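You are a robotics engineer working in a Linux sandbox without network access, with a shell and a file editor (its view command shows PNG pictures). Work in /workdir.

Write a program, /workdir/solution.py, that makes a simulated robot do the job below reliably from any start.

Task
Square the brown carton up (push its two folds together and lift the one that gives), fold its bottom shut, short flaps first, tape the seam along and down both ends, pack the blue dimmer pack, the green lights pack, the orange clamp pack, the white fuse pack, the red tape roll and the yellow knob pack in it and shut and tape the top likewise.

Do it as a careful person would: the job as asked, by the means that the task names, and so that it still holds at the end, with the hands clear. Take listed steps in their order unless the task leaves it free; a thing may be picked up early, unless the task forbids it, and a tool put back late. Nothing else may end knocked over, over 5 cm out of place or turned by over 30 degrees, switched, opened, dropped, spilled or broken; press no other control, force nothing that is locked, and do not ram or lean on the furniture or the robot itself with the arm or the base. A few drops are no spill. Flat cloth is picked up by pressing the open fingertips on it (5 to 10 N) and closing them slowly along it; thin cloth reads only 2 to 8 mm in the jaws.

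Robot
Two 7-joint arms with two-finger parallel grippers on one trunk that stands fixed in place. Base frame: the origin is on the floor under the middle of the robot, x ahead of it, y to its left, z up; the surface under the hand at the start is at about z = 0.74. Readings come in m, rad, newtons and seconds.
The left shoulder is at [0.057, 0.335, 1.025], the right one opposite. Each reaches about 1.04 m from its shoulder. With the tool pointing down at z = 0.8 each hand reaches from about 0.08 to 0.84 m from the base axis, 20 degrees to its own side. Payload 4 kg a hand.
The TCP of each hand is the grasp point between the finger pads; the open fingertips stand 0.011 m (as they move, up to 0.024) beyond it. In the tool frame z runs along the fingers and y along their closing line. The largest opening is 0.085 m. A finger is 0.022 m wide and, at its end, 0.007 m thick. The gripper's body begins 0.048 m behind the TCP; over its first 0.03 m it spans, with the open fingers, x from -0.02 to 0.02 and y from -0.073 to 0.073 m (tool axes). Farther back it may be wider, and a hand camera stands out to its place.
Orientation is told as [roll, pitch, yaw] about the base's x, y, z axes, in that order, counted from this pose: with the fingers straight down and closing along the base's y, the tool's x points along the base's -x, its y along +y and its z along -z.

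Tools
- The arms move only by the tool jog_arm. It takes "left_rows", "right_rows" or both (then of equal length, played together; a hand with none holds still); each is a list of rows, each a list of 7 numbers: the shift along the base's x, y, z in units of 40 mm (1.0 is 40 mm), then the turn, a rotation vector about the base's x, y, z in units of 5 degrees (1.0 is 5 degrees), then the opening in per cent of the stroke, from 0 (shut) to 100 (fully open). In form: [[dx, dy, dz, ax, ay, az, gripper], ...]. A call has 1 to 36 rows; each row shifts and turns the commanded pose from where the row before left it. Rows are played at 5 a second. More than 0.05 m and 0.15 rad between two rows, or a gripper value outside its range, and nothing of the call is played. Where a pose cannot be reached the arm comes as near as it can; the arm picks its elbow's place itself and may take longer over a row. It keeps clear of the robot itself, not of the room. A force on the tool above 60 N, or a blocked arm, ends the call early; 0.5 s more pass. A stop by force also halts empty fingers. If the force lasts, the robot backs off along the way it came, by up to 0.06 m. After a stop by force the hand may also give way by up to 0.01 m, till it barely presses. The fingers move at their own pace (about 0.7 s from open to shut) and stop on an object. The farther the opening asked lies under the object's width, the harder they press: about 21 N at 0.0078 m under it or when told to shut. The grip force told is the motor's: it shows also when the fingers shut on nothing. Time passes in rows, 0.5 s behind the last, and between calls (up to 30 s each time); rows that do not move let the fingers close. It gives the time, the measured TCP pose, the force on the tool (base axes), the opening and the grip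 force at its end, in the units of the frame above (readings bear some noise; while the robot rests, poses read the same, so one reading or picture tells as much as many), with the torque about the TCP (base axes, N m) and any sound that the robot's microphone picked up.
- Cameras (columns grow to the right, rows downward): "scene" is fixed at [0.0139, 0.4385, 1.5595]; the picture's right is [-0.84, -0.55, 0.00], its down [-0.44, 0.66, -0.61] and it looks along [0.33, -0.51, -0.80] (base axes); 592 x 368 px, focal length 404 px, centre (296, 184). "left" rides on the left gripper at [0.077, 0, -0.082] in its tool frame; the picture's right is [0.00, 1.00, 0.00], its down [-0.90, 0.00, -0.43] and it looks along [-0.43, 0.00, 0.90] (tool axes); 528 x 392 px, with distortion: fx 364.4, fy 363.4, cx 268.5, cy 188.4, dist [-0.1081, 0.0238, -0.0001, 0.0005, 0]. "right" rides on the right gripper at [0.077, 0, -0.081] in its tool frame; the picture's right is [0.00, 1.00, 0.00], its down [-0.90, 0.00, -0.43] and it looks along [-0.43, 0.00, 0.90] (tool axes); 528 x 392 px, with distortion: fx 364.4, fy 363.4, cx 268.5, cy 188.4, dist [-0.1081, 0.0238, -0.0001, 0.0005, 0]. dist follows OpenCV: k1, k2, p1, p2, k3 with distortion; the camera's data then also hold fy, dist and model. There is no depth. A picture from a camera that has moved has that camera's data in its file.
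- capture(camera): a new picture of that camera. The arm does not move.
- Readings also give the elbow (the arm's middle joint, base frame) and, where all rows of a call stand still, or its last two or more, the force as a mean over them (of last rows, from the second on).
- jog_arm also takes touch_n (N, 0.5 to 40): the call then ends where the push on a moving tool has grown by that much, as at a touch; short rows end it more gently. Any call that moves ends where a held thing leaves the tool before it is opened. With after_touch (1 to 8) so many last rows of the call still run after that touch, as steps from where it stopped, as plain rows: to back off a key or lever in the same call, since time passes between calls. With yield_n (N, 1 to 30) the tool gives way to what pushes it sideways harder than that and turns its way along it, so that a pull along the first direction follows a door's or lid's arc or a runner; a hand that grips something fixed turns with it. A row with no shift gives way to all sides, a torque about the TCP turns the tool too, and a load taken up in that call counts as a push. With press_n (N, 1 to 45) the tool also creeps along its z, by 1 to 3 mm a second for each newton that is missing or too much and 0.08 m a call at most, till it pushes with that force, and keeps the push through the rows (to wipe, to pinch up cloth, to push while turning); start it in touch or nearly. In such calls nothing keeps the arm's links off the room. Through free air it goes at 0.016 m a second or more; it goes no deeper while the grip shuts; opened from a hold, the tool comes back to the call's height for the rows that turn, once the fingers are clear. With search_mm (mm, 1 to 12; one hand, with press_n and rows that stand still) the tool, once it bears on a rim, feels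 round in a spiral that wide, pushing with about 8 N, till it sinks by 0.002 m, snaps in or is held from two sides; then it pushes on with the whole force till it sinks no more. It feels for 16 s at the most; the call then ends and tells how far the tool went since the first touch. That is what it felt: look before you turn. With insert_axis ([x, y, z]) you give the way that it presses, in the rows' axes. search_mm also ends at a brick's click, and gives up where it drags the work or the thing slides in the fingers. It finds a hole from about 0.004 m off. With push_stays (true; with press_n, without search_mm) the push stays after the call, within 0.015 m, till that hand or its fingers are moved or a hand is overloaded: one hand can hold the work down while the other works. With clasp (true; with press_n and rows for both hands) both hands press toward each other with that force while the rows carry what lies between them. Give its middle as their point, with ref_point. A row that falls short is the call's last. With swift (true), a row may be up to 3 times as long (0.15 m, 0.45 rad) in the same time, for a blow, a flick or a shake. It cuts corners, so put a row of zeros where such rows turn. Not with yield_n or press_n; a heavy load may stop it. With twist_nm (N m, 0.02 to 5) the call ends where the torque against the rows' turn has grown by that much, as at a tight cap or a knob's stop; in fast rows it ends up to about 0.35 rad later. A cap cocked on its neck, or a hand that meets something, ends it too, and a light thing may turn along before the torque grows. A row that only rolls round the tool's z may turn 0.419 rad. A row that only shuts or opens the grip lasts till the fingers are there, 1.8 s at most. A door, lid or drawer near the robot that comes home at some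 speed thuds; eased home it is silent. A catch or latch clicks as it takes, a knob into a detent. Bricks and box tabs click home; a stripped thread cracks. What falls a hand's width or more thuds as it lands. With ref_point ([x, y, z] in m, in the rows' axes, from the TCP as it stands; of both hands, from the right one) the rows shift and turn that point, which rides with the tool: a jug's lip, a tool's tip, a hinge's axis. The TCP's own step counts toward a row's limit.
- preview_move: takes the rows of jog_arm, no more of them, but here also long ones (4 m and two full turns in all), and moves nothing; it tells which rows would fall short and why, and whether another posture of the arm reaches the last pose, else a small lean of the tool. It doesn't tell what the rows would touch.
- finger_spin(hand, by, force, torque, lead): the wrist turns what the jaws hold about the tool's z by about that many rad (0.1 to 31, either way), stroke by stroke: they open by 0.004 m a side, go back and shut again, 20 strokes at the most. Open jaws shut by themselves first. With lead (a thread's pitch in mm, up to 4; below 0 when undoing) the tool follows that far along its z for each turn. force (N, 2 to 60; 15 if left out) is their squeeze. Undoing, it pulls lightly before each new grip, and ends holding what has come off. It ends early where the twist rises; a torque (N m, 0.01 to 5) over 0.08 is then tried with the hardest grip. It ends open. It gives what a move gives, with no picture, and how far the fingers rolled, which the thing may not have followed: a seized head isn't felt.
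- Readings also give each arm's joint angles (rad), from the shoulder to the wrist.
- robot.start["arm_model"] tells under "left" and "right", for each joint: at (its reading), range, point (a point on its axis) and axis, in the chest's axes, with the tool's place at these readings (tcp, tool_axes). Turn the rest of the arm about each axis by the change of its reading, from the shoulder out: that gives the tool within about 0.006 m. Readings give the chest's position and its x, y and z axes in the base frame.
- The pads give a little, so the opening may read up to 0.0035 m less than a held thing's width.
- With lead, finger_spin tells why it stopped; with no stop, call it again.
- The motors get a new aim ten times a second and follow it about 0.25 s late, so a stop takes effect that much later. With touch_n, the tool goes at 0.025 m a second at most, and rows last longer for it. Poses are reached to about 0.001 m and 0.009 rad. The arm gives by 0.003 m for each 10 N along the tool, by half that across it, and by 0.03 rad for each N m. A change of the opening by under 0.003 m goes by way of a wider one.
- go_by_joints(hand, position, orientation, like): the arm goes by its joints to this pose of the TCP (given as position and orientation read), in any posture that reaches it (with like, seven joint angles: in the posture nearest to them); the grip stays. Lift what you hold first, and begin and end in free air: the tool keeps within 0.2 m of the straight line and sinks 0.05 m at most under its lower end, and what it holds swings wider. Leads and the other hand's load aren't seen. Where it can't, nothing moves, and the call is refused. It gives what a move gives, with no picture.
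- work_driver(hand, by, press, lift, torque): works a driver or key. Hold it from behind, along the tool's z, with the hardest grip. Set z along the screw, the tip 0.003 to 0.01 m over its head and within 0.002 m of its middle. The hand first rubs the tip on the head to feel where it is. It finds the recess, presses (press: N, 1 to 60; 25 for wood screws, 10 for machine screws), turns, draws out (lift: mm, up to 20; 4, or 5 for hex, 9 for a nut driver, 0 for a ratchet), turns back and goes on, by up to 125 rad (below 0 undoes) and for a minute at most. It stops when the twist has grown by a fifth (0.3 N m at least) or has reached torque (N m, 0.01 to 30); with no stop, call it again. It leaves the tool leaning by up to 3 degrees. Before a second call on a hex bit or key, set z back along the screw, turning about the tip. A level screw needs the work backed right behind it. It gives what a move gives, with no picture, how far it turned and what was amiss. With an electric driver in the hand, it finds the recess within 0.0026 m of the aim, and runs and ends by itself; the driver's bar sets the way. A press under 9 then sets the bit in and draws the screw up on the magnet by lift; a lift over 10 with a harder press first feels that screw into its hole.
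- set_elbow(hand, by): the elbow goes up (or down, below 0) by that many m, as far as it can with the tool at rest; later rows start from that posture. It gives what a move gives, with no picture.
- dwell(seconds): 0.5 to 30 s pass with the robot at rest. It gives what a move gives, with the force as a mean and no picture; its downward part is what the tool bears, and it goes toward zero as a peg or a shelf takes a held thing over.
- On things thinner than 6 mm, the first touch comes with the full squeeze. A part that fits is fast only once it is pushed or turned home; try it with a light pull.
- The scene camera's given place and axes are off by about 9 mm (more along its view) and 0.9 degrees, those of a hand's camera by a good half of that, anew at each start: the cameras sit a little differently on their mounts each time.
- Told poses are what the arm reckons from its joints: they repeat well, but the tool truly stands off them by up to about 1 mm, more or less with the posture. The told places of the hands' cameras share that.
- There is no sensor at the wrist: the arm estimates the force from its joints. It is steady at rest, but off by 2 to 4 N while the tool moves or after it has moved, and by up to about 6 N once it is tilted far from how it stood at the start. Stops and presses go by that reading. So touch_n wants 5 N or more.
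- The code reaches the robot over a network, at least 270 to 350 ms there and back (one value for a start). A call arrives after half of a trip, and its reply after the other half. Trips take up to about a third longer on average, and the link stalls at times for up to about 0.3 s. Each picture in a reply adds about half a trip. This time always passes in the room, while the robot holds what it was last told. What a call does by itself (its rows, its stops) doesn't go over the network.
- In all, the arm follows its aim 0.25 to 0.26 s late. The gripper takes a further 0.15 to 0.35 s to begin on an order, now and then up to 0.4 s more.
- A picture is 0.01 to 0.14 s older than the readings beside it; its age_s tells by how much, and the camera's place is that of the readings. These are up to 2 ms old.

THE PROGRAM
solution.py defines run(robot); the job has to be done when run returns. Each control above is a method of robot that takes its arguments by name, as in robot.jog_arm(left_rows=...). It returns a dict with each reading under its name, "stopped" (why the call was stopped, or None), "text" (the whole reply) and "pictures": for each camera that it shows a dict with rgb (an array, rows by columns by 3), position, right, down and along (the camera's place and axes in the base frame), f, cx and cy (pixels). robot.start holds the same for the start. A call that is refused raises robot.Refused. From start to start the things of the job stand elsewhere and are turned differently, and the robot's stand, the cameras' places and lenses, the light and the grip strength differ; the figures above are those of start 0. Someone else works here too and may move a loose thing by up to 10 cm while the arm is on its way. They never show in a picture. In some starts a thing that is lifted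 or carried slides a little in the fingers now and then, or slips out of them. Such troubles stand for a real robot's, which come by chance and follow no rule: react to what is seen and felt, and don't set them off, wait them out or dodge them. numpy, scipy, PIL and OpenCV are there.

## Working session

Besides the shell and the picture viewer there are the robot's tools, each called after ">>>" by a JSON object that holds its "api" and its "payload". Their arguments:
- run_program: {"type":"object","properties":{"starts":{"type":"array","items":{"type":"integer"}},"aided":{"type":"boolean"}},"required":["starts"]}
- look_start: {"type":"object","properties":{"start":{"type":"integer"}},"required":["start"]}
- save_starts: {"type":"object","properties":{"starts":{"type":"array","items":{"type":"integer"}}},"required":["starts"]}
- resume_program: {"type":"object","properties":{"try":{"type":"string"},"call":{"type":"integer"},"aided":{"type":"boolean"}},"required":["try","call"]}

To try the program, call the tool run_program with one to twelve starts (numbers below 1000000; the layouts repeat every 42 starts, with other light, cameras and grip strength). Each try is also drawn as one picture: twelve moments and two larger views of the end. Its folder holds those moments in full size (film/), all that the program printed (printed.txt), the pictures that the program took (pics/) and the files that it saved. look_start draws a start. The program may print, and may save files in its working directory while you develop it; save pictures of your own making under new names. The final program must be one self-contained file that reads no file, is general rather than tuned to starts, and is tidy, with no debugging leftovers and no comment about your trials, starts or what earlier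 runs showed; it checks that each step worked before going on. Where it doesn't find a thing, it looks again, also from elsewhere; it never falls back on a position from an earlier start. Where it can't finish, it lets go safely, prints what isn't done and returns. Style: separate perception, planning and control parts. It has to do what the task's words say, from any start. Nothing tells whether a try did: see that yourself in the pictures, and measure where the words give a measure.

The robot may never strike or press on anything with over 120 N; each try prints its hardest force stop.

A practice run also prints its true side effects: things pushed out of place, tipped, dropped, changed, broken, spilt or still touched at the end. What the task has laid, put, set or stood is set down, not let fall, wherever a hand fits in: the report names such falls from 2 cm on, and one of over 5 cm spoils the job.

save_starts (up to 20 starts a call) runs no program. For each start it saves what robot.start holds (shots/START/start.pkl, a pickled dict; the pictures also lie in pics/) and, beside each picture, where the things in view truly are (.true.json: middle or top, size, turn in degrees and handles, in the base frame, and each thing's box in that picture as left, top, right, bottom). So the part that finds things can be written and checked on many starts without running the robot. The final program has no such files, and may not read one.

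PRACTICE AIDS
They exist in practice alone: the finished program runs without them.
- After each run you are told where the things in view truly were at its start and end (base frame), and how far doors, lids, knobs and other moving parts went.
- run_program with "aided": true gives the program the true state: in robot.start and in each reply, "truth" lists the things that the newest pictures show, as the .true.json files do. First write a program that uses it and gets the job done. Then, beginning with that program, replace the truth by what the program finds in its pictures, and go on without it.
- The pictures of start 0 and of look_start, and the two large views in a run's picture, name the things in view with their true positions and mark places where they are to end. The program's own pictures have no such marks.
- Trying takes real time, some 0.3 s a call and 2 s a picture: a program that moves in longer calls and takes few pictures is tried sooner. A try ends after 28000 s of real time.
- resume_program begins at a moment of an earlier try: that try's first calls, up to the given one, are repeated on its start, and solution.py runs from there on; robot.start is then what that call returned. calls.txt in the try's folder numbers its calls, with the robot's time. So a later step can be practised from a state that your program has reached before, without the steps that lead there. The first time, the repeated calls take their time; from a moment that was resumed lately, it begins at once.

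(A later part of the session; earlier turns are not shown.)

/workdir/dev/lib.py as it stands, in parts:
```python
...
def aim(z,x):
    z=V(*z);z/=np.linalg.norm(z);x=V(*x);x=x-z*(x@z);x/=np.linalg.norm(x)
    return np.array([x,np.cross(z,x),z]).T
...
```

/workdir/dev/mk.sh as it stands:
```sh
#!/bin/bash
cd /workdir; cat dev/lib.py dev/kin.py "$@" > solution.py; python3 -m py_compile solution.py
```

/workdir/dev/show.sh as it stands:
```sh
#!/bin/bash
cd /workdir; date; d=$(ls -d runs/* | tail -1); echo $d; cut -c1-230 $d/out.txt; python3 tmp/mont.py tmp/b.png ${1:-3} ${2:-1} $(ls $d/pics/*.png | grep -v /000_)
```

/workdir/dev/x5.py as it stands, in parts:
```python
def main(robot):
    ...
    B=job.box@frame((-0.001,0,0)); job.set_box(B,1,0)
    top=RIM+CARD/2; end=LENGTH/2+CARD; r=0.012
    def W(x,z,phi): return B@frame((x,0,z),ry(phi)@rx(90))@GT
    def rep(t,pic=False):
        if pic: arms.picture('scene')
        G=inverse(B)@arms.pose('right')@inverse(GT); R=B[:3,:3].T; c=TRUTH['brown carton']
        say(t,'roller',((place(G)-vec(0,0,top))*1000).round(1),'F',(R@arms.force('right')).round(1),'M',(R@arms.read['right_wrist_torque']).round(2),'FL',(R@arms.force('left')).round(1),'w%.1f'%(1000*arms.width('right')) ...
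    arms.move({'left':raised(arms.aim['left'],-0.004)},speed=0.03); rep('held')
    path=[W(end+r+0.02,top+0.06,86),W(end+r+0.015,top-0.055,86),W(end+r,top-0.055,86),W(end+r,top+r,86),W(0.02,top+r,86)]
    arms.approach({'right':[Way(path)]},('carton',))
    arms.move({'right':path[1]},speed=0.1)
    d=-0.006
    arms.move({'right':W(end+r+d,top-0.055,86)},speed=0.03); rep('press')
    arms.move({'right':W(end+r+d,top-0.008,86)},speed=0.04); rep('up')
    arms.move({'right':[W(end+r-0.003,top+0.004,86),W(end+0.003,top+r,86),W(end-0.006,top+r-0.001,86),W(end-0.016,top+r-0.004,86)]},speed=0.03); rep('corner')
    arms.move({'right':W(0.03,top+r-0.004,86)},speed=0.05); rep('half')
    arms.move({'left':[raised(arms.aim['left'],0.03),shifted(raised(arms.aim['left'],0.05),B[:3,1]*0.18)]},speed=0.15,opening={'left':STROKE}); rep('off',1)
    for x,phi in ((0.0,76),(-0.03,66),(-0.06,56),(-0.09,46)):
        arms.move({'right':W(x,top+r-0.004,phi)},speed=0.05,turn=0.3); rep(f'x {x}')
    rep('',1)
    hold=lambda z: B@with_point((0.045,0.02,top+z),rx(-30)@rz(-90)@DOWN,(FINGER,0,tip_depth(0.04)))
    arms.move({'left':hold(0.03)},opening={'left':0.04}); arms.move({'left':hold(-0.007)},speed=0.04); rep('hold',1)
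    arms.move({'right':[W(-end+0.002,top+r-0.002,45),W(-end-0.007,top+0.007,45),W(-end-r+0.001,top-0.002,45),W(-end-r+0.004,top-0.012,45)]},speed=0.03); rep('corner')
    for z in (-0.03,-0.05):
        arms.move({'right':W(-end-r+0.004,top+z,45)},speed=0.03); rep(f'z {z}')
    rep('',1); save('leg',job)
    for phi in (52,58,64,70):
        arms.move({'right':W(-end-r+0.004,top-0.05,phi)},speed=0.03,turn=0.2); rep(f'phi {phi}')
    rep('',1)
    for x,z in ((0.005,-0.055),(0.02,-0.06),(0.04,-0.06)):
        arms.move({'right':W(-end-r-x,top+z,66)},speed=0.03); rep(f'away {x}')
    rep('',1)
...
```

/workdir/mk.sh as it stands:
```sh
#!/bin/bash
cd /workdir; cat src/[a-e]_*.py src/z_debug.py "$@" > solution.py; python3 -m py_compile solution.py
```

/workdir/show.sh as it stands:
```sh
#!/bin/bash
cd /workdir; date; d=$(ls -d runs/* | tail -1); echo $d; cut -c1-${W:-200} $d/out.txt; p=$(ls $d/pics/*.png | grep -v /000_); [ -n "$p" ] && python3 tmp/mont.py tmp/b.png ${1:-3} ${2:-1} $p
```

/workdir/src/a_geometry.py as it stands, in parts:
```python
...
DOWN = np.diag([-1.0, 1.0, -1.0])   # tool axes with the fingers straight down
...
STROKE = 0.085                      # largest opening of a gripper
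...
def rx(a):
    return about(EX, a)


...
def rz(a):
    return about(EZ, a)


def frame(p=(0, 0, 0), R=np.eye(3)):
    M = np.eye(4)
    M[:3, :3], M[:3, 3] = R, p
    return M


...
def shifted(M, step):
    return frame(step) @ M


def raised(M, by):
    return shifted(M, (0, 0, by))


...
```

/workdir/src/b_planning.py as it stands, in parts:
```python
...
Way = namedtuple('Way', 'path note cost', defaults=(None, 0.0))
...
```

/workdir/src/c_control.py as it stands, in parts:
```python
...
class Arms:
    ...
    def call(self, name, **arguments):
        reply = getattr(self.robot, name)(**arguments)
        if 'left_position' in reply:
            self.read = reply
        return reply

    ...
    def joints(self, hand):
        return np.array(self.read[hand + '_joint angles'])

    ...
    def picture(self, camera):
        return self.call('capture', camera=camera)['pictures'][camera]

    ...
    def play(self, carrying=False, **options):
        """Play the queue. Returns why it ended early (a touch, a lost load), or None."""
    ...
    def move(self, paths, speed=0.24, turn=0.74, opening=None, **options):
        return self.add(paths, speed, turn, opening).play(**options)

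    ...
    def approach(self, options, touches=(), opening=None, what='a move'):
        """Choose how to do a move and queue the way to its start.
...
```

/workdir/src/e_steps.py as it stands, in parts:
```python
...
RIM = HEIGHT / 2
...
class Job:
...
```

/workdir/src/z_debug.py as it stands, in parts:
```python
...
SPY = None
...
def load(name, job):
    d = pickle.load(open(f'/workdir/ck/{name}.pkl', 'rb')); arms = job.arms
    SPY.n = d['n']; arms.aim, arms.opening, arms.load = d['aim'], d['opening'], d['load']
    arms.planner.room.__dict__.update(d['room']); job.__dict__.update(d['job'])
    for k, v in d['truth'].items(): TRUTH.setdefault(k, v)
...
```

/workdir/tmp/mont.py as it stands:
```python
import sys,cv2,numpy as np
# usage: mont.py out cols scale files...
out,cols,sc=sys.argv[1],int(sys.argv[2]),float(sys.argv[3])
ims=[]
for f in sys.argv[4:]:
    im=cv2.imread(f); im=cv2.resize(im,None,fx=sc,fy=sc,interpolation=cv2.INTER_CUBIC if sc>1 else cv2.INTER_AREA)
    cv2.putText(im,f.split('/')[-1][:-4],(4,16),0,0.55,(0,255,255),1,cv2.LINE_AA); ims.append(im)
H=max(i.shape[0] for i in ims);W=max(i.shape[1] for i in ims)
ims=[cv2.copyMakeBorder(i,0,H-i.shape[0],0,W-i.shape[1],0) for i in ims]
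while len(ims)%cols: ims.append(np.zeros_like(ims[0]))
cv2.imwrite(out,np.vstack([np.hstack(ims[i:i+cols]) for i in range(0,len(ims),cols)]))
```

```bash
cd /workdir && W=200 ./show.sh 3 1
```

```text
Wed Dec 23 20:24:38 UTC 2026
runs/029_start19
[60 142s] held roller [ -38.1 -405.8  104.6] F [-0.3  1.3 -6.1] M [-0.22  0.29 -0.05] FL [ 0.1 -1.5 12.9] w22.1 [0.361, -0.136, 0.861] -152.0 90
[60 142s]   plan 0.1s cost 2.6 [('r', '1.6', 0, 0, [-0.4, 0.9, -0.8, 1.0, -0.7, 1.8, -1.3])]
[64 154s] press roller [113.1  -0.6 -55.3] F [ 1.3  0.5 -4.6] M [-0.1  -0.17  0.05] FL [ 1.5 -0.7 13.6] w22.1 [0.361, -0.137, 0.861] -152.0 90
[65 156s] up roller [112.4  -0.6  -8.7] F [ 1.   0.5 -4.1] M [-0.26 -0.27  0.21] FL [ 1.1 -0.9 13.8] w22.1 [0.361, -0.137, 0.861] -152.0 90
  [66] TEXT ['heard: rip']
[66 159s] corner roller [90.   1.  11.9] F [1.  0.5 6.6] M [-0.14  0.28  0.21] FL [ 1.3 -1.2 13.3] w22.1 [0.361, -0.137, 0.861] -152.0 90
  [67] TEXT ['heard: rip, rip']
[67 161s] half roller [31.8  1.6 11.7] F [1.1 0.6 8.3] M [-0.39  0.23  0.18] FL [ 1.1 -2.  13.3] w22.1 [0.361, -0.137, 0.861] -152.0 90
[69 164s] off roller [31.3  1.9 11.8] F [-0.7  0.2  7.8] M [-0.2   0.22  0.03] FL [-0.3 -3.1 -0.1] w22.1 [0.361, -0.137, 0.861] -152.0 90
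  [70] TEXT ['heard: rip']
[70 166s] x 0.0 roller [ 3.8  1.1 11.6] F [-0.4  1.4  8.1] M [-0.29 -0.35  0.06] FL [ 0.3 -3.7  0.6] w22.1 [0.361, -0.137, 0.861] -152.0 90
  [71] TEXT ['heard: rip']
[71 169s] x -0.03 roller [-25.8   0.7  11.2] F [-1.4  0.1  6.2] M [-0.44 -0.5  -0.06] FL [-0.4 -3.3  0. ] w22.1 [0.361, -0.137, 0.861] -152.0 90
  [72] TEXT ['heard: rip']
[72 171s] x -0.06 roller [-56.2   0.6  10.8] F [-0.5  1.3  3.7] M [-0.   -0.41  0.14] FL [-0.2 -2.9  0.2] w22.1 [0.361, -0.137, 0.861] -152.0 90
  [73] TEXT ['heard: rip']
[73 173s] x -0.09 roller [-86.3  -0.1  10.4] F [-1.3  1.2  3.7] M [-0.13 -0.54 -0.03] FL [ 0.9 -1.4  0. ] w22.1 [0.361, -0.137, 0.861] -152.0 90
[74 173s]  roller [-86.3  -0.1  10.4] F [-1.3  1.2  3.7] M [-0.13 -0.54 -0.03] FL [ 0.9 -1.4  0. ] w22.1 [0.361, -0.137, 0.861] -152.0 90
[77 179s] hold roller [-86.6  -0.6  10.2] F [-1.3  0.6  3.1] M [-0.28 -0.46  0.07] FL [ 0.6 -0.9 12.4] w22.1 [0.361, -0.138, 0.861] -152.0 90
[78 182s] corner roller [-105.4    2.6   -4.4] F [-2.6 -0.6  7.6] M [ 0.25 -1.09  0.26] FL [ 1.3 -1.  11.9] w24.5 [0.361, -0.138, 0.861] -152.0 90
  [79] TEXT ['heard: rip']
[79 183s] z -0.03 roller [-104.3    3.5  -20.6] F [-1.9 -0.4  8.7] M [ 0.01 -1.4   0.37] FL [ 1.5 -0.9 12. ] w27.6 [0.361, -0.138, 0.861] -152.0 90
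  [80] TEXT ['the right upper arm leant on something, up to 18 N']
[80 185s] z -0.05 roller [-104.     6.2  -29.3] F [-2.2 -2.4 42.9] M [ 0.11 -1.54  0.07] FL [ 1.8  0.5 10.9] w28.8 [0.361, -0.137, 0.861] -152.0 90
[81 185s]  roller [-104.     6.2  -29.3] F [-2.2 -2.4 42.9] M [ 0.11 -1.54  0.07] FL [ 1.8  0.5 10.9] w28.8 [0.361, -0.137, 0.861] -152.0 90
[81 185s] CHECKPOINT leg 81
  [82] TEXT ['the right upper arm leant on something, up to 18 N', 'heard: rip']
[82 187s] phi 52 roller [-100.8    3.5  -39.7] F [-2.7  0.6 10. ] M [ 0.12 -1.81  0.14] FL [ 1.3 -1.2  9.9] w32.4 [0.361, -0.138, 0.861] -152.0 90
[83 189s] phi 58 roller [-99.8   2.9 -40. ] F [-2.8  1.1 12.2] M [-0.09 -1.99  0.08] FL [ 1.5 -1.5  9.7] w33.6 [0.361, -0.138, 0.861] -152.0 90
  [84] TEXT ['heard: rip']
[84 190s] phi 64 roller [-97.    3.7 -39.2] F [-4.1  2.5 16. ] M [-0.1  -2.28  0.18] FL [ 0.8 -0.6 10. ] w35.3 [0.361, -0.138, 0.861] -152.0 90
  [85] TEXT ['heard: rip']
[85 192s] phi 70 roller [-94.9   5.1 -39.2] F [-4.   2.2 17.6] M [ 0.22 -2.59  0.13] FL [ 1.  -1.1 10.2] w37.7 [0.361, -0.138, 0.861] -152.0 90
[86 192s]  roller [-94.9   5.1 -39.2] F [-4.   2.2 17.6] M [ 0.22 -2.59  0.13] FL [ 1.  -1.1 10.2] w37.7 [0.361, -0.138, 0.861] -152.0 90
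[87 195s] away 0.005 roller [-104.5    3.7  -46.4] F [-1.4  0.6 12.5] M [ 0.08 -2.33  0.1 ] FL [ 0.1 -1.4 11.3] w37.9 [0.362, -0.138, 0.861] -152.0 90
  [88] TEXT ['heard: rip']
[88 196s] away 0.02 roller [-117.3    3.8  -49.9] F [ 0.3  0.8 13.4] M [-0.   -2.73  0.23] FL [-0.3 -1.1 11.1] w38.9 [0.361, -0.138, 0.861] -152.0 90
  [89] TEXT ['heard: rip']
[89 198s] away 0.04 roller [-137.2    1.3  -50.4] F [ 1.3  0.  13.9] M [-0.25 -2.54  0.26] FL [-0.  -0.7 11. ] w39.1 [0.361, -0.138, 0.861] -152.0 90
[90 198s]  roller [-137.2    1.3  -50.4] F [ 1.3  0.  13.9] M [-0.25 -2.54  0.26] FL [-0.  -0.7 11. ] w39.1 [0.361, -0.138, 0.861] -152.0 90
  [91] TEXT ['heard: snap']
[92 203s] gone roller [-154.7    0.2   98.1] F [-1.7 -0.1 -5.9] M [-0.01  0.15  0.  ] FL [ 1.  -0.3 12.3] w22.1 [0.361, -0.138, 0.861] -152.0 90
```

View /workdir/tmp/b.png

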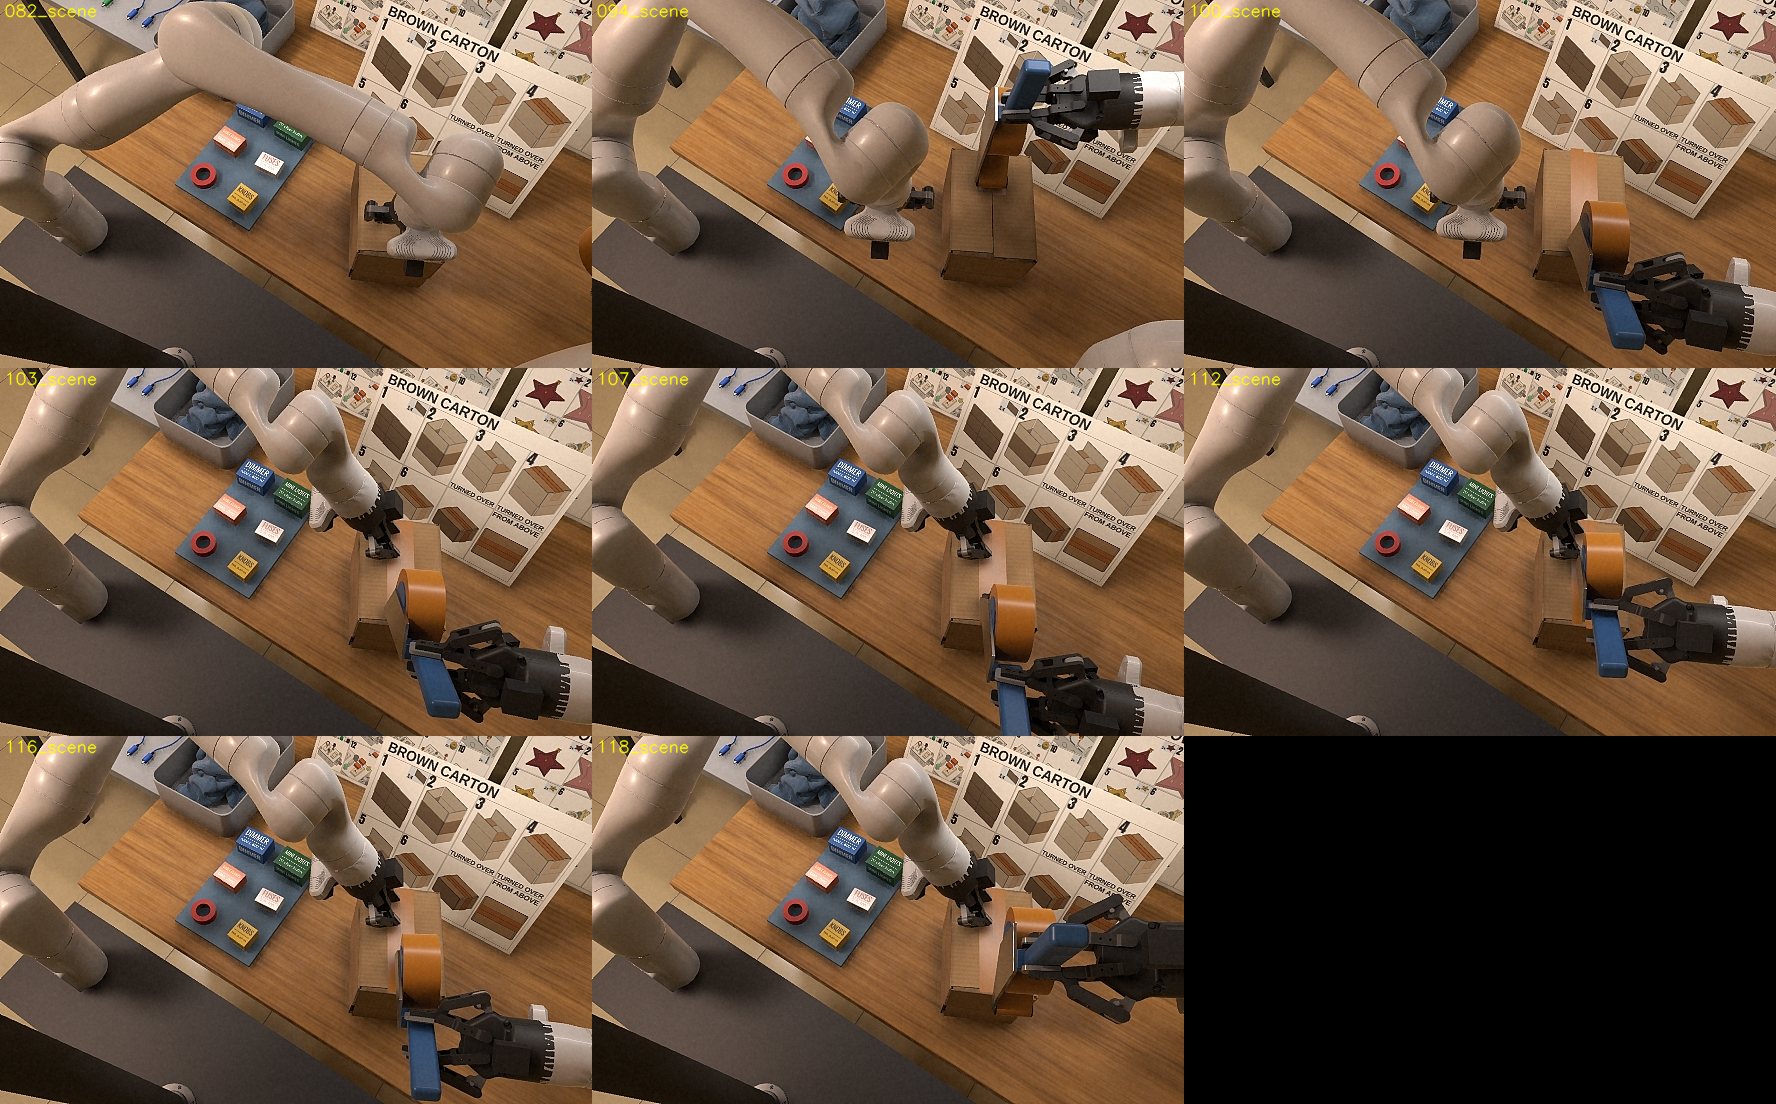

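```bash
cd /workdir && python3 - <<'E'
s=open('dev/x5.py').read()
s=s.replace("W(0.02,top+r,86)]","W(0.02,top+r,86),W(-0.13,top+r,45),W(-0.13,top-0.055,45),W(-0.12,top-0.055,66),W(-0.16,top-0.06,66),W(-0.16,top+0.08,80)]")
old=s[s.index("    arms.move({'right':[W(-end+0.002"):s.index("    for z in (-0.03,-0.05)")]
s=s.replace(old,"""    arms.move({'right':[W(-end+0.002,top+r-0.001,45),W(-end-0.012,top+r-0.001,45),W(-end-r-0.009,top+0.002,45),W(-end-r-0.008,top-0.016,45)]},speed=0.03); rep('corner')
    arms.move({'right':W(-end-r+0.004,top-0.016,45)},speed=0.03); rep('in')
""")
open('dev/x5.py','w').write(s)
E
./mk.sh dev/x0.py dev/x5.py
```

```text
(no output)
```

>>> {"api": "resume_program", "payload": {"try": "026_start19", "call": 59, "aided": true}}

```text
start 19: the program ran to its end; ended at 142 s after 1 calls; force stops 0; side effects: carton back bottom is still touched; carton front bottom is still touched; ct gun is still touched; picture: runs/030_start19/film.png
truly, at the start (base frame, m): brown carton middle [0.37, -0.125, 0.742], turned -90.0 degrees; blue dimmer pack middle [0.49, 0.192, 0.771], turned -88.0 degrees; brown carton inside top [0.325, -0.125, 0.813], turned -90.0 degrees; green lights pack middle [0.49, 0.086, 0.771], turned -92.0 degrees; orange clamp pack middle [0.39, 0.192, 0.766], turned -93.0 degrees; white fuse pack middle [0.39, 0.086, 0.762], turned -86.0 degrees; red tape roll middle [0.292, 0.192, 0.76], turned -90.0 degrees; yellow knob pack middle [0.292, 0.086, 0.765], turned -94.0 degrees; carton leaflet middle [0.66, -0.195, 0.873], turned -90.0 degrees; brown carton back top flap middle [0.456, -0.265, 0.751], turned to 0.0 degrees (shut 90.0, open 0.0); brown carton back wall middle [0.37, -0.265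, 0.751], turned to 178.0 degrees (shut 90.0, open 0.0); brown carton front top flap middle [0.456, -0.125, 0.742], turned to 0.0 degrees (shut 90.0, open 0.0); brown carton left top flap middle [0.452, -0.095, 0.748], turned to 0.0 degrees (shut 90.0, open 0.0); brown carton left wall middle [0.37, -0.095, 0.748], turned to 2.0 degrees (shut 90.0, open 0.0); goods board middle [0.39, 0.14, 0.745], turned -90.0 degrees; brown carton back bottom flap middle [0.284, -0.265, 0.751], turned to 0.0 degrees (shut 90.0, open 0.0)
truly, at the end (base frame, m): brown carton middle [0.361, -0.136, 0.861], turned -152.0 degrees; blue dimmer pack middle [0.49, 0.192, 0.771], turned -88.0 degrees; brown carton inside top [0.395, -0.199, 0.906], turned -152.0 degrees; green lights pack middle [0.49, 0.086, 0.771], turned -92.0 degrees; orange clamp pack middle [0.39, 0.192, 0.766], turned -93.0 degrees; white fuse pack middle [0.39, 0.086, 0.762], turned -86.0 degrees; red tape roll middle [0.292, 0.192, 0.76], turned -90.0 degrees; yellow knob pack middle [0.292, 0.086, 0.765], turned -94.0 degrees; brown carton right bottom flap middle [0.334, -0.234, 0.907], turned to 92.1 degrees (shut 90.0, open 0.0); brown carton back bottom flap middle [0.406, -0.234, 0.912], turned to 90.1 degrees (shut 90.0, open 0.0); brown carton front bottom flap middle [0.378, -0.168, 0.912], turned to 90.3 degrees (shut 90.0, open 0.0); blue tape gun middle [0.409, -0.525, 1.018], turned 0.0 degrees; brown carton right wall middle [0.302, -0.249, 0.861], turned to 87.2 degrees (shut 90.0, open 0.0); brown carton back wall middle [0.423, -0.266, 0.861], turned to 92.8 degrees (shut 90.0, open 0.0); brown carton left bottom flap middle [0.449, -0.168, 0.908], turned to 90.7 degrees (shut 90.0, open 0.0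); brown carton left wall middle [0.481, -0.153, 0.861], turned to 87.2 degrees (shut 90.0, open 0.0)
truly, parts that move: brown carton back top flap turns from 90 (shut) to 0 (open) degrees: 0 at the start, 0 to 0 on the way, 0 at the end; brown carton back wall turns from 90 (shut) to 0 (open) degrees: 178 at the start, 92.8 to 178 on the way, 92.8 at the end; brown carton front top flap turns from 90 (shut) to 0 (open) degrees: 0 at the start, 0 to 0 on the way, 0 at the end; brown carton left top flap turns from 90 (shut) to 0 (open) degrees: 0 at the start, 0 to 0 on the way, 0 at the end; brown carton left wall turns from 90 (shut) to 0 (open) degrees: 2 at the start, 2 to 87.2 on the way, 87.2 at the end; brown carton back bottom flap turns from 90 (shut) to 0 (open) degrees: 0 at the start, 0 to 90.1 on the way, 90.1 at the end; brown carton right bottom flap turns from 90 (shut) to 0 (open) degrees: 92.1 at the start, 92.1 to 92.1 on the way, 92.1 at the end; brown carton front bottom flap turns from 90 (shut) to 0 (open) degrees: 87.1 at the start, 87.1 to 90.3 on the way, 90.3 at the end
```

```bash
cd /workdir && W=200 ./show.sh 3 1 | grep -v "^\[6[5-9]\|^\[7[0-4]"
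```

```text
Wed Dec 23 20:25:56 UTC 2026
runs/030_start19
[60 142s] held roller [ -38.1 -405.8  104.6] F [-0.3  1.3 -6.1] M [-0.22  0.29 -0.05] FL [ 0.1 -1.5 12.9] w22.1 [0.361, -0.136, 0.861] -152.0 90
[60 142s]   plan 0.1s cost 100.0 []
      0 right span 0.35-0.65 cost 104.5 arm -0.025 hand 0.040@(19, 8) own 0.024 margin 0.15@(28, 5) jump 0.13 miss 0.006 n 0/29
Traceback (most recent call last):
  File "solution.py", line 732, in run
    try: main(SPY)
         ~~~~^^^^^
  File "solution.py", line 786, in main
    arms.approach({'right':[Way(path)]},('carton',))
    ~~~~~~~~~~~~~^^^^^^^^^^^^^^^^^^^^^^^^^^^^^^^^^^^
  File "solution.py", line 498, in approach
    raise Trouble('no arm posture for ' + what)
<run_path>.Trouble: no arm posture for a move
```

View /workdir/tmp/b.png

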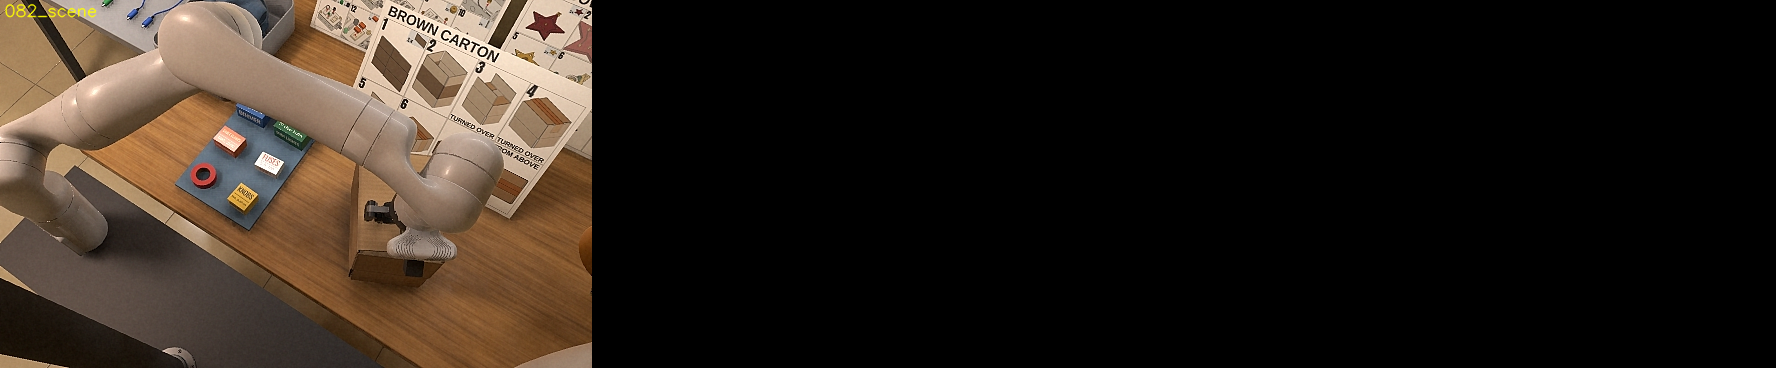

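```bash
cd /workdir && python3 - <<'E'
s=open('dev/x5.py').read()
s=s.replace(",W(-0.13,top+r,45),W(-0.13,top-0.055,45),W(-0.12,top-0.055,66),W(-0.16,top-0.06,66),W(-0.16,top+0.08,80)]","]")
s=s.replace("    for x,phi in ((0.0,76)","""    def elbow():
        print('  before',arms.joints('right'),arms.read['right_elbow'])
        r=arms.call('set_elbow',hand='right',by=0.3); print('  after',arms.joints('right'),arms.read['right_elbow'],r['stopped'],r['text'][:150].replace('\\n',' | ')); rep('elbow')
    elbow()
    for x,phi in ((0.0,76)""")
s=s.replace("    hold=lambda z:","    elbow()\n    hold=lambda z:")
s=s.replace("    for z in (-0.03,-0.05)","    elbow()\n    for z in (-0.03,-0.05)")
open('dev/x5.py','w').write(s)
E
./mk.sh dev/x0.py dev/x5.py
```

```text
(no output)
```

>>> {"api": "resume_program", "payload": {"try": "026_start19", "call": 59, "aided": true}}

```text
start 19: the program ran to its end; ended at 210 s after 37 calls; force stops 0; side effects: carton front bottom is still touched; ct gun is still touched; picture: runs/031_start19/film.png
truly, at the start (base frame, m): brown carton middle [0.37, -0.125, 0.742], turned -90.0 degrees; blue dimmer pack middle [0.49, 0.192, 0.771], turned -88.0 degrees; brown carton inside top [0.325, -0.125, 0.813], turned -90.0 degrees; green lights pack middle [0.49, 0.086, 0.771], turned -92.0 degrees; orange clamp pack middle [0.39, 0.192, 0.766], turned -93.0 degrees; white fuse pack middle [0.39, 0.086, 0.762], turned -86.0 degrees; red tape roll middle [0.292, 0.192, 0.76], turned -90.0 degrees; yellow knob pack middle [0.292, 0.086, 0.765], turned -94.0 degrees; carton leaflet middle [0.66, -0.195, 0.873], turned -90.0 degrees; brown carton back top flap middle [0.456, -0.265, 0.751], turned to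 0.0 degrees (shut 90.0, open 0.0); brown carton back wall middle [0.37, -0.265, 0.751], turned to 178.0 degrees (shut 90.0, open 0.0); brown carton front top flap middle [0.456, -0.125, 0.742], turned to 0.0 degrees (shut 90.0, open 0.0); brown carton left top flap middle [0.452, -0.095, 0.748], turned to 0.0 degrees (shut 90.0, open 0.0); brown carton left wall middle [0.37, -0.095, 0.748], turned to 2.0 degrees (shut 90.0, open 0.0); goods board middle [0.39, 0.14, 0.745], turned -90.0 degrees; brown carton back bottom flap middle [0.284, -0.265, 0.751], turned to 0.0 degrees (shut 90.0, open 0.0)
truly, at the end (base frame, m): brown carton middle [0.362, -0.138, 0.861], turned -151.0 degrees; blue dimmer pack middle [0.49, 0.192, 0.771], turned -88.0 degrees; brown carton inside top [0.397, -0.2, 0.906], turned -151.0 degrees; green lights pack middle [0.49, 0.086, 0.771], turned -92.0 degrees; orange clamp pack middle [0.39, 0.192, 0.766], turned -93.0 degrees; white fuse pack middle [0.39, 0.086, 0.762], turned -86.0 degrees; red tape roll middle [0.292, 0.192, 0.76], turned -90.0 degrees; yellow knob pack middle [0.292, 0.086, 0.765], turned -94.0 degrees; brown carton left bottom flap middle [0.451, -0.169, 0.908], turned to 90.7 degrees (shut 90.0, open 0.0); brown carton front bottom flap middle [0.379, -0.169, 0.912], turned to 90.4 degrees (shut 90.0, open 0.0); brown carton back bottom flap middle [0.408, -0.235, 0.912], turned to 90.3 degrees (shut 90.0, open 0.0); blue tape gun middle [0.28, -0.259, 1.155], turned 35.0 degrees; brown carton left wall middle [0.483, -0.153, 0.861], turned to 87.3 degrees (shut 90.0, open 0.0); brown carton right bottom flap middle [0.336, -0.235, 0.907], turned to 92.1 degrees (shut 90.0, open 0.0); brown carton back wall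 middle [0.426, -0.266, 0.861], turned to 92.7 degrees (shut 90.0, open 0.0); brown carton right wall middle [0.305, -0.251, 0.861], turned to 87.3 degrees (shut 90.0, open 0.0)
truly, parts that move: brown carton back top flap turns from 90 (shut) to 0 (open) degrees: 0 at the start, 0 to 0 on the way, 0 at the end; brown carton back wall turns from 90 (shut) to 0 (open) degrees: 178 at the start, 92.7 to 178 on the way, 92.7 at the end; brown carton front top flap turns from 90 (shut) to 0 (open) degrees: 0 at the start, 0 to 0.4 on the way, 0.4 at the end; brown carton left top flap turns from 90 (shut) to 0 (open) degrees: 0 at the start, 0 to 0 on the way, 0 at the end; brown carton left wall turns from 90 (shut) to 0 (open) degrees: 2 at the start, 2 to 87.3 on the way, 87.3 at the end; brown carton back bottom flap turns from 90 (shut) to 0 (open) degrees: 0 at the start, 0 to 90.4 on the way, 90.3 at the end; brown carton right bottom flap turns from 90 (shut) to 0 (open) degrees: 92.1 at the start, 92.1 to 92.1 on the way, 92.1 at the end; brown carton front bottom flap turns from 90 (shut) to 0 (open) degrees: 87.1 at the start, 87.1 to 90.4 on the way, 90.4 at the end
```

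```bash
cd /workdir && W=230 ./show.sh 3 1 | grep -v "^\[6[0-8]"
```

```text
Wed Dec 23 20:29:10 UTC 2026
runs/031_start19
  [66] TEXT ['heard: rip']
  [67] TEXT ['heard: rip, rip']
[69 164s] off roller [30.8  1.4 11.8] F [-0.3  0.1  8.3] M [-0.22  0.05  0.02] FL [ 0.7 -2.6 -0.2] w22.1 [0.361, -0.137, 0.861] -152.0 90
  before [-0.63   0.801 -0.752  1.438 -0.696  1.707 -1.005] [0.297, -0.5122, 1.3209]
  [70] TEXT ['right hand out of reach, approached as far as the arm can: row 1']
  after [-0.202  0.668  0.033  1.457 -0.988  2.023 -0.717] [0.314, -0.3881, 1.3549] None t: 166.6 | left_position: [0.2717, -0.0604, 0.9713] | left_orientation: [0.002, -0.262, 0.49] | left_ft_force: [2.5, -1.9, 1.7] | left_wrist_
[70 167s] elbow roller [30.8  1.  11.7] F [-1.6  2.2  8.4] M [-0.36  0.1  -0.09] FL [ 1.3 -2.9  1.7] w22.1 [0.361, -0.137, 0.861] -152.0 90
  [71] TEXT ['heard: rip']
[71 169s] x 0.0 roller [ 3.4  0.2 11.6] F [-0.3 -0.8  6.4] M [-0.25 -0.2   0.15] FL [-0.6 -2.7  0. ] w22.1 [0.361, -0.137, 0.861] -152.0 90
  [72] TEXT ['heard: rip']
[72 171s] x -0.03 roller [-27.2   0.8  11.2] F [1.2 0.8 5.6] M [-0.33 -0.14  0.1 ] FL [-0.5 -2.1  0.1] w22.1 [0.361, -0.137, 0.861] -152.0 90
  [73] TEXT ['heard: rip']
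[73 173s] x -0.06 roller [-56.2   0.6  10.7] F [-0.2  0.5  2.6] M [-0.13 -0.36  0.12] FL [ 0.9 -1.5  0. ] w22.1 [0.361, -0.137, 0.861] -152.0 90
  [74] TEXT ['heard: rip']
[74 176s] x -0.09 roller [-87.1   1.   10.4] F [-2.4  0.6  2.4] M [-0.2  -0.31 -0.05] FL [ 0.7 -3.9 -0.6] w22.1 [0.361, -0.137, 0.861] -152.0 90
[75 176s]  roller [-87.1   1.   10.4] F [-2.4  0.6  2.4] M [-0.2  -0.31 -0.05] FL [ 0.7 -3.9 -0.6] w22.1 [0.361, -0.137, 0.861] -152.0 90
  before [-0.915  0.487 -0.176  2.096 -0.476  1.895  0.466] [0.175, -0.4891, 1.3969]
  [76] TEXT ['right hand out of reach, approached as far as the arm can: row 1']
  after [-0.916  0.487 -0.176  2.098 -0.476  1.894  0.468] [0.1751, -0.488, 1.397] None t: 177.5 | left_position: [0.2717, -0.0605, 0.9714] | left_orientation: [0.0, -0.262, 0.49] | left_ft_force: [2.6, -3.1, -0.3] | left_wrist_to
[76 178s] elbow roller [-87.3   0.9  10.3] F [-2.2  0.6  3.1] M [-0.16 -0.33  0.06] FL [ 0.8 -4.  -0.3] w22.1 [0.361, -0.137, 0.861] -152.0 90
[79 182s] hold roller [-87.    0.7  10.2] F [0.  0.9 2. ] M [-0.06 -0.3   0.26] FL [ 1.2 -3.6 11.1] w22.1 [0.361, -0.138, 0.861] -152.0 90
[80 186s] corner roller [-123.4    0.   -17. ] F [-1.2  1.  -2.6] M [-0.36  0.46  0.08] FL [ 0.5 -1.5 11. ] w22.1 [0.361, -0.138, 0.861] -152.0 90
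  [81] TEXT ['heard: rip']
[81 188s] in roller [-116.1    0.3  -19. ] F [-5.9  0.9 -3.9] M [-0.11  1.03 -0.07] FL [ 0.2 -2.2 10.7] w22.1 [0.361, -0.138, 0.861] -152.0 90
  before [-0.96   0.541 -0.148  2.138 -0.389  1.827  0.529] [0.179, -0.5101, 1.386]
  [82] TEXT ['right hand out of reach, approached as far as the arm can: row 1']
  after [-0.96   0.541 -0.148  2.138 -0.389  1.827  0.529] [0.179, -0.5101, 1.386] None t: 188.7 | left_position: [0.4237, -0.1604, 0.938] | left_orientation: [0.005, -0.536, -1.085] | left_ft_force: [1.2, -1.4, 10.8] | left_wrist
[82 189s] elbow roller [-115.8    0.2  -18.9] F [-5.5  0.9 -3.8] M [-0.09  0.99  0.  ] FL [ 0.4 -1.8 10.8] w22.1 [0.361, -0.138, 0.861] -152.0 90
  [83] TEXT ['heard: snap']
[83 190s] z -0.03 roller [-115.6    0.1  -33.9] F [-4.1  1.9 -3.1] M [-0.31  1.1   0.07] FL [ 0.1 -0.6 11.3] w22.3 [0.361, -0.138, 0.861] -152.0 90
  [84] TEXT ['heard: rip']
[84 192s] z -0.05 roller [-115.4    0.1  -53.1] F [-5.3 -0.7 -3.1] M [-0.28  0.95  0.04] FL [-0.1 -1.  10.9] w22.3 [0.361, -0.138, 0.861] -152.0 90
[85 192s]  roller [-115.4    0.1  -53.1] F [-5.3 -0.7 -3.1] M [-0.28  0.95  0.04] FL [-0.1 -1.  10.9] w22.3 [0.361, -0.138, 0.861] -152.0 90
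[85 192s] CHECKPOINT leg 85
  [86] TEXT ['heard: snap']
[86 194s] phi 52 roller [-116.5    0.3  -53. ] F [-7.1 -0.2 -4. ] M [-0.16  1.16  0.02] FL [ 0.1 -1.2 11.2] w22.3 [0.361, -0.138, 0.861] -152.0 90
[87 196s] phi 58 roller [-117.6    0.1  -51.1] F [-9.7  0.9 -0.1] M [-0.09  1.05 -0.23] FL [ 0.  -0.6 11.9] w22.3 [0.362, -0.138, 0.861] -151.0 90
[88 198s] phi 64 roller [-119.9    1.9  -48.8] F [-12.2   0.7   5.6] M [-0.25  1.03 -0.1 ] FL [ 0.1 -0.7 11. ] w23.3 [0.362, -0.138, 0.861] -151.0 90
[89 199s] phi 70 roller [-120.1    4.2  -47. ] F [-11.1   0.2  11. ] M [-0.03  1.27  0.31] FL [ 0.8 -1.3 10.6] w24.0 [0.362, -0.138, 0.861] -151.0 90
[90 199s]  roller [-120.1    4.2  -47. ] F [-11.1   0.2  11. ] M [-0.03  1.27  0.31] FL [ 0.8 -1.3 10.6] w24.0 [0.362, -0.138, 0.861] -151.0 90
[91 202s] away 0.005 roller [-123.8    1.2  -54.9] F [-5.2 -0.5  1. ] M [0.02 0.55 0.18] FL [ 1.7 -0.7 12.6] w23.5 [0.362, -0.138, 0.861] -151.0 90
[92 203s] away 0.02 roller [-134.7   -0.4  -61.4] F [-1.7  1.5 -4.5] M [-0.22  0.25 -0.01] FL [ 1.7 -0.7 12.7] w22.1 [0.362, -0.138, 0.861] -151.0 90
[93 205s] away 0.04 roller [-155.2    0.   -61.1] F [-0.5  0.5 -5.1] M [-0.    0.35  0.22] FL [ 1.8 -1.1 13. ] w22.1 [0.362, -0.138, 0.861] -151.0 90
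[94 205s]  roller [-155.2    0.   -61.1] F [-0.5  0.5 -5.1] M [-0.    0.35  0.22] FL [ 1.8 -1.1 13. ] w22.1 [0.362, -0.138, 0.861] -151.0 90
[96 210s] gone roller [-154.3    0.3   98.8] F [-1.2  1.6 -4.4] M [-0.24  0.27  0.09] FL [ 1.1 -2.2 10.7] w22.1 [0.362, -0.138, 0.861] -151.0 90
```

View /workdir/tmp/b.png

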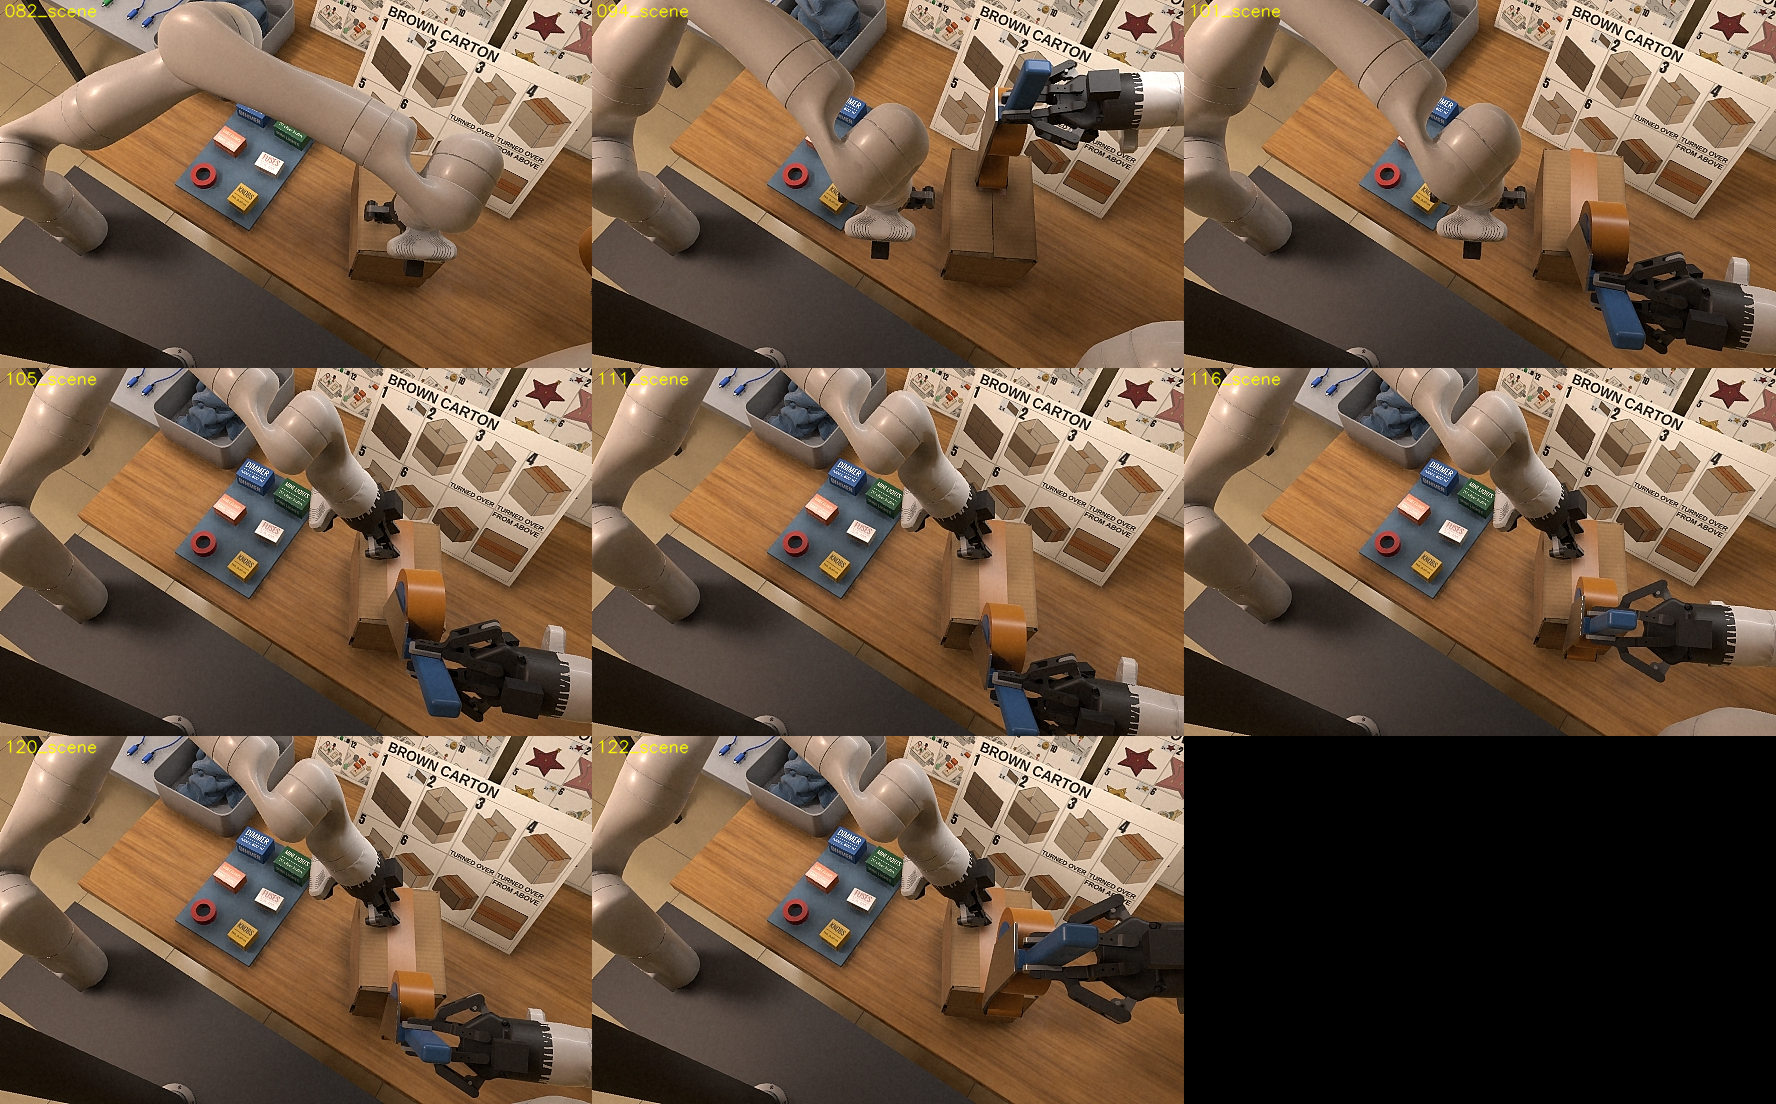

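```bash
cd /workdir && cat >> dev/x0.py <<'E'
def view_ends(job,B):
    arms=job.arms
    arms.move({'left':raised(arms.aim['left'],0.08)},opening={'left':STROKE})
    for yaw,x,pitch in ((180,0.11,0),(0,-0.11,0)):
        try:
            w=arms.approach({'left':[Way([B@frame((x,y,RIM+0.06),rx(-l)@rz(yaw)@DOWN)]) for y,l in ((0.02,15),(0.04,25),(0.02,35))]})
            arms.play(); arms.picture('left')
        except Trouble as e: print(e)
    arms.picture('scene')
E
cat > dev/x6.py <<'E'
def main(robot):
    job=Job(robot); arms=job.arms; aim=dict(arms.aim); load('leg',job); arms.aim=aim; SPY.n=96
    arms.move({'right':shifted(arms.aim['right'],(0.1,-0.12,0.0))})
    view_ends(job,job.box)
E
./mk.sh dev/x0.py dev/x6.py
```

```text
(no output)
```

>>> {"api": "resume_program", "payload": {"try": "031_start19", "call": 96, "aided": true}}

```text
start 19: the program ran to its end; ended at 229 s after 9 calls; force stops 0; side effects: ct gun is still touched; picture: runs/032_start19/film.png
truly, at the start (base frame, m): brown carton middle [0.37, -0.125, 0.742], turned -90.0 degrees; blue dimmer pack middle [0.49, 0.192, 0.771], turned -88.0 degrees; brown carton inside top [0.325, -0.125, 0.813], turned -90.0 degrees; green lights pack middle [0.49, 0.086, 0.771], turned -92.0 degrees; orange clamp pack middle [0.39, 0.192, 0.766], turned -93.0 degrees; white fuse pack middle [0.39, 0.086, 0.762], turned -86.0 degrees; red tape roll middle [0.292, 0.192, 0.76], turned -90.0 degrees; yellow knob pack middle [0.292, 0.086, 0.765], turned -94.0 degrees; carton leaflet middle [0.66, -0.195, 0.873], turned -90.0 degrees; brown carton back top flap middle [0.456, -0.265, 0.751], turned to 0.0 degrees (shut 90.0, open 0.0); brown carton back wall middle [0.37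, -0.265, 0.751], turned to 178.0 degrees (shut 90.0, open 0.0); brown carton front top flap middle [0.456, -0.125, 0.742], turned to 0.0 degrees (shut 90.0, open 0.0); brown carton left top flap middle [0.452, -0.095, 0.748], turned to 0.0 degrees (shut 90.0, open 0.0); brown carton left wall middle [0.37, -0.095, 0.748], turned to 2.0 degrees (shut 90.0, open 0.0); goods board middle [0.39, 0.14, 0.745], turned -90.0 degrees; brown carton back bottom flap middle [0.284, -0.265, 0.751], turned to 0.0 degrees (shut 90.0, open 0.0)
truly, at the end (base frame, m): brown carton middle [0.36, -0.136, 0.861], turned -151.0 degrees; blue dimmer pack middle [0.49, 0.192, 0.771], turned -88.0 degrees; brown carton inside top [0.395, -0.199, 0.906], turned -151.0 degrees; white fuse pack middle [0.39, 0.086, 0.762], turned -86.0 degrees; red tape roll middle [0.292, 0.192, 0.76], turned -90.0 degrees; yellow knob pack middle [0.292, 0.086, 0.765], turned -94.0 degrees; blue tape gun middle [0.379, -0.38, 1.161], turned 26.0 degrees; brown carton right bottom flap middle [0.335, -0.234, 0.907], turned to 92.1 degrees (shut 90.0, open 0.0); brown carton right wall middle [0.303, -0.25, 0.861], turned to 87.3 degrees (shut 90.0, open 0.0); brown carton front bottom flap middle [0.378, -0.168, 0.912], turned to 90.4 degrees (shut 90.0, open 0.0); brown carton back bottom flap middle [0.407, -0.234, 0.912], turned to 90.3 degrees (shut 90.0, open 0.0); brown carton left bottom flap middle [0.45, -0.168, 0.908], turned to 90.7 degrees (shut 90.0, open 0.0); brown carton back wall middle [0.424, -0.265, 0.861], turned to 92.7 degrees (shut 90.0, open 0.0); brown carton right top flap middle [0.303, -0.25, 0.779], turned to -0.0 degrees (shut 90.0, open 0.0); brown carton front top flap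 middle [0.361, -0.137, 0.775], turned to 0.8 degrees (shut 90.0, open 0.0); carton leaflet middle [0.66, -0.195, 0.873], turned -90.0 degrees
truly, parts that move: brown carton back top flap turns from 90 (shut) to 0 (open) degrees: 0 at the start, 0 to 0 on the way, 0 at the end; brown carton back wall turns from 90 (shut) to 0 (open) degrees: 178 at the start, 92.7 to 178 on the way, 92.7 at the end; brown carton front top flap turns from 90 (shut) to 0 (open) degrees: 0 at the start, 0 to 0.8 on the way, 0.8 at the end; brown carton left top flap turns from 90 (shut) to 0 (open) degrees: 0 at the start, 0 to 0 on the way, -0 at the end; brown carton left wall turns from 90 (shut) to 0 (open) degrees: 2 at the start, 2 to 87.3 on the way, 87.3 at the end; brown carton back bottom flap turns from 90 (shut) to 0 (open) degrees: 0 at the start, 0 to 90.4 on the way, 90.3 at the end; brown carton right bottom flap turns from 90 (shut) to 0 (open) degrees: 92.1 at the start, 92.1 to 92.1 on the way, 92.1 at the end; brown carton front bottom flap turns from 90 (shut) to 0 (open) degrees: 87.1 at the start, 87.1 to 90.4 on the way, 90.4 at the end
```

```bash
cd /workdir && W=230 ./show.sh 2 1.5
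```

```text
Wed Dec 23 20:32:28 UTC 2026
runs/032_start19
[98 214s]   plan 0.0s cost 0.2 [('l', '0.2', 0, 1, None)]
[100 217s]   plan 0.2s cost 1.1 [('l', '1.1', 1, 0, [-1.6, -0.5, -2.6, 1.6, -0.4, 0.7, 1.8])]
```

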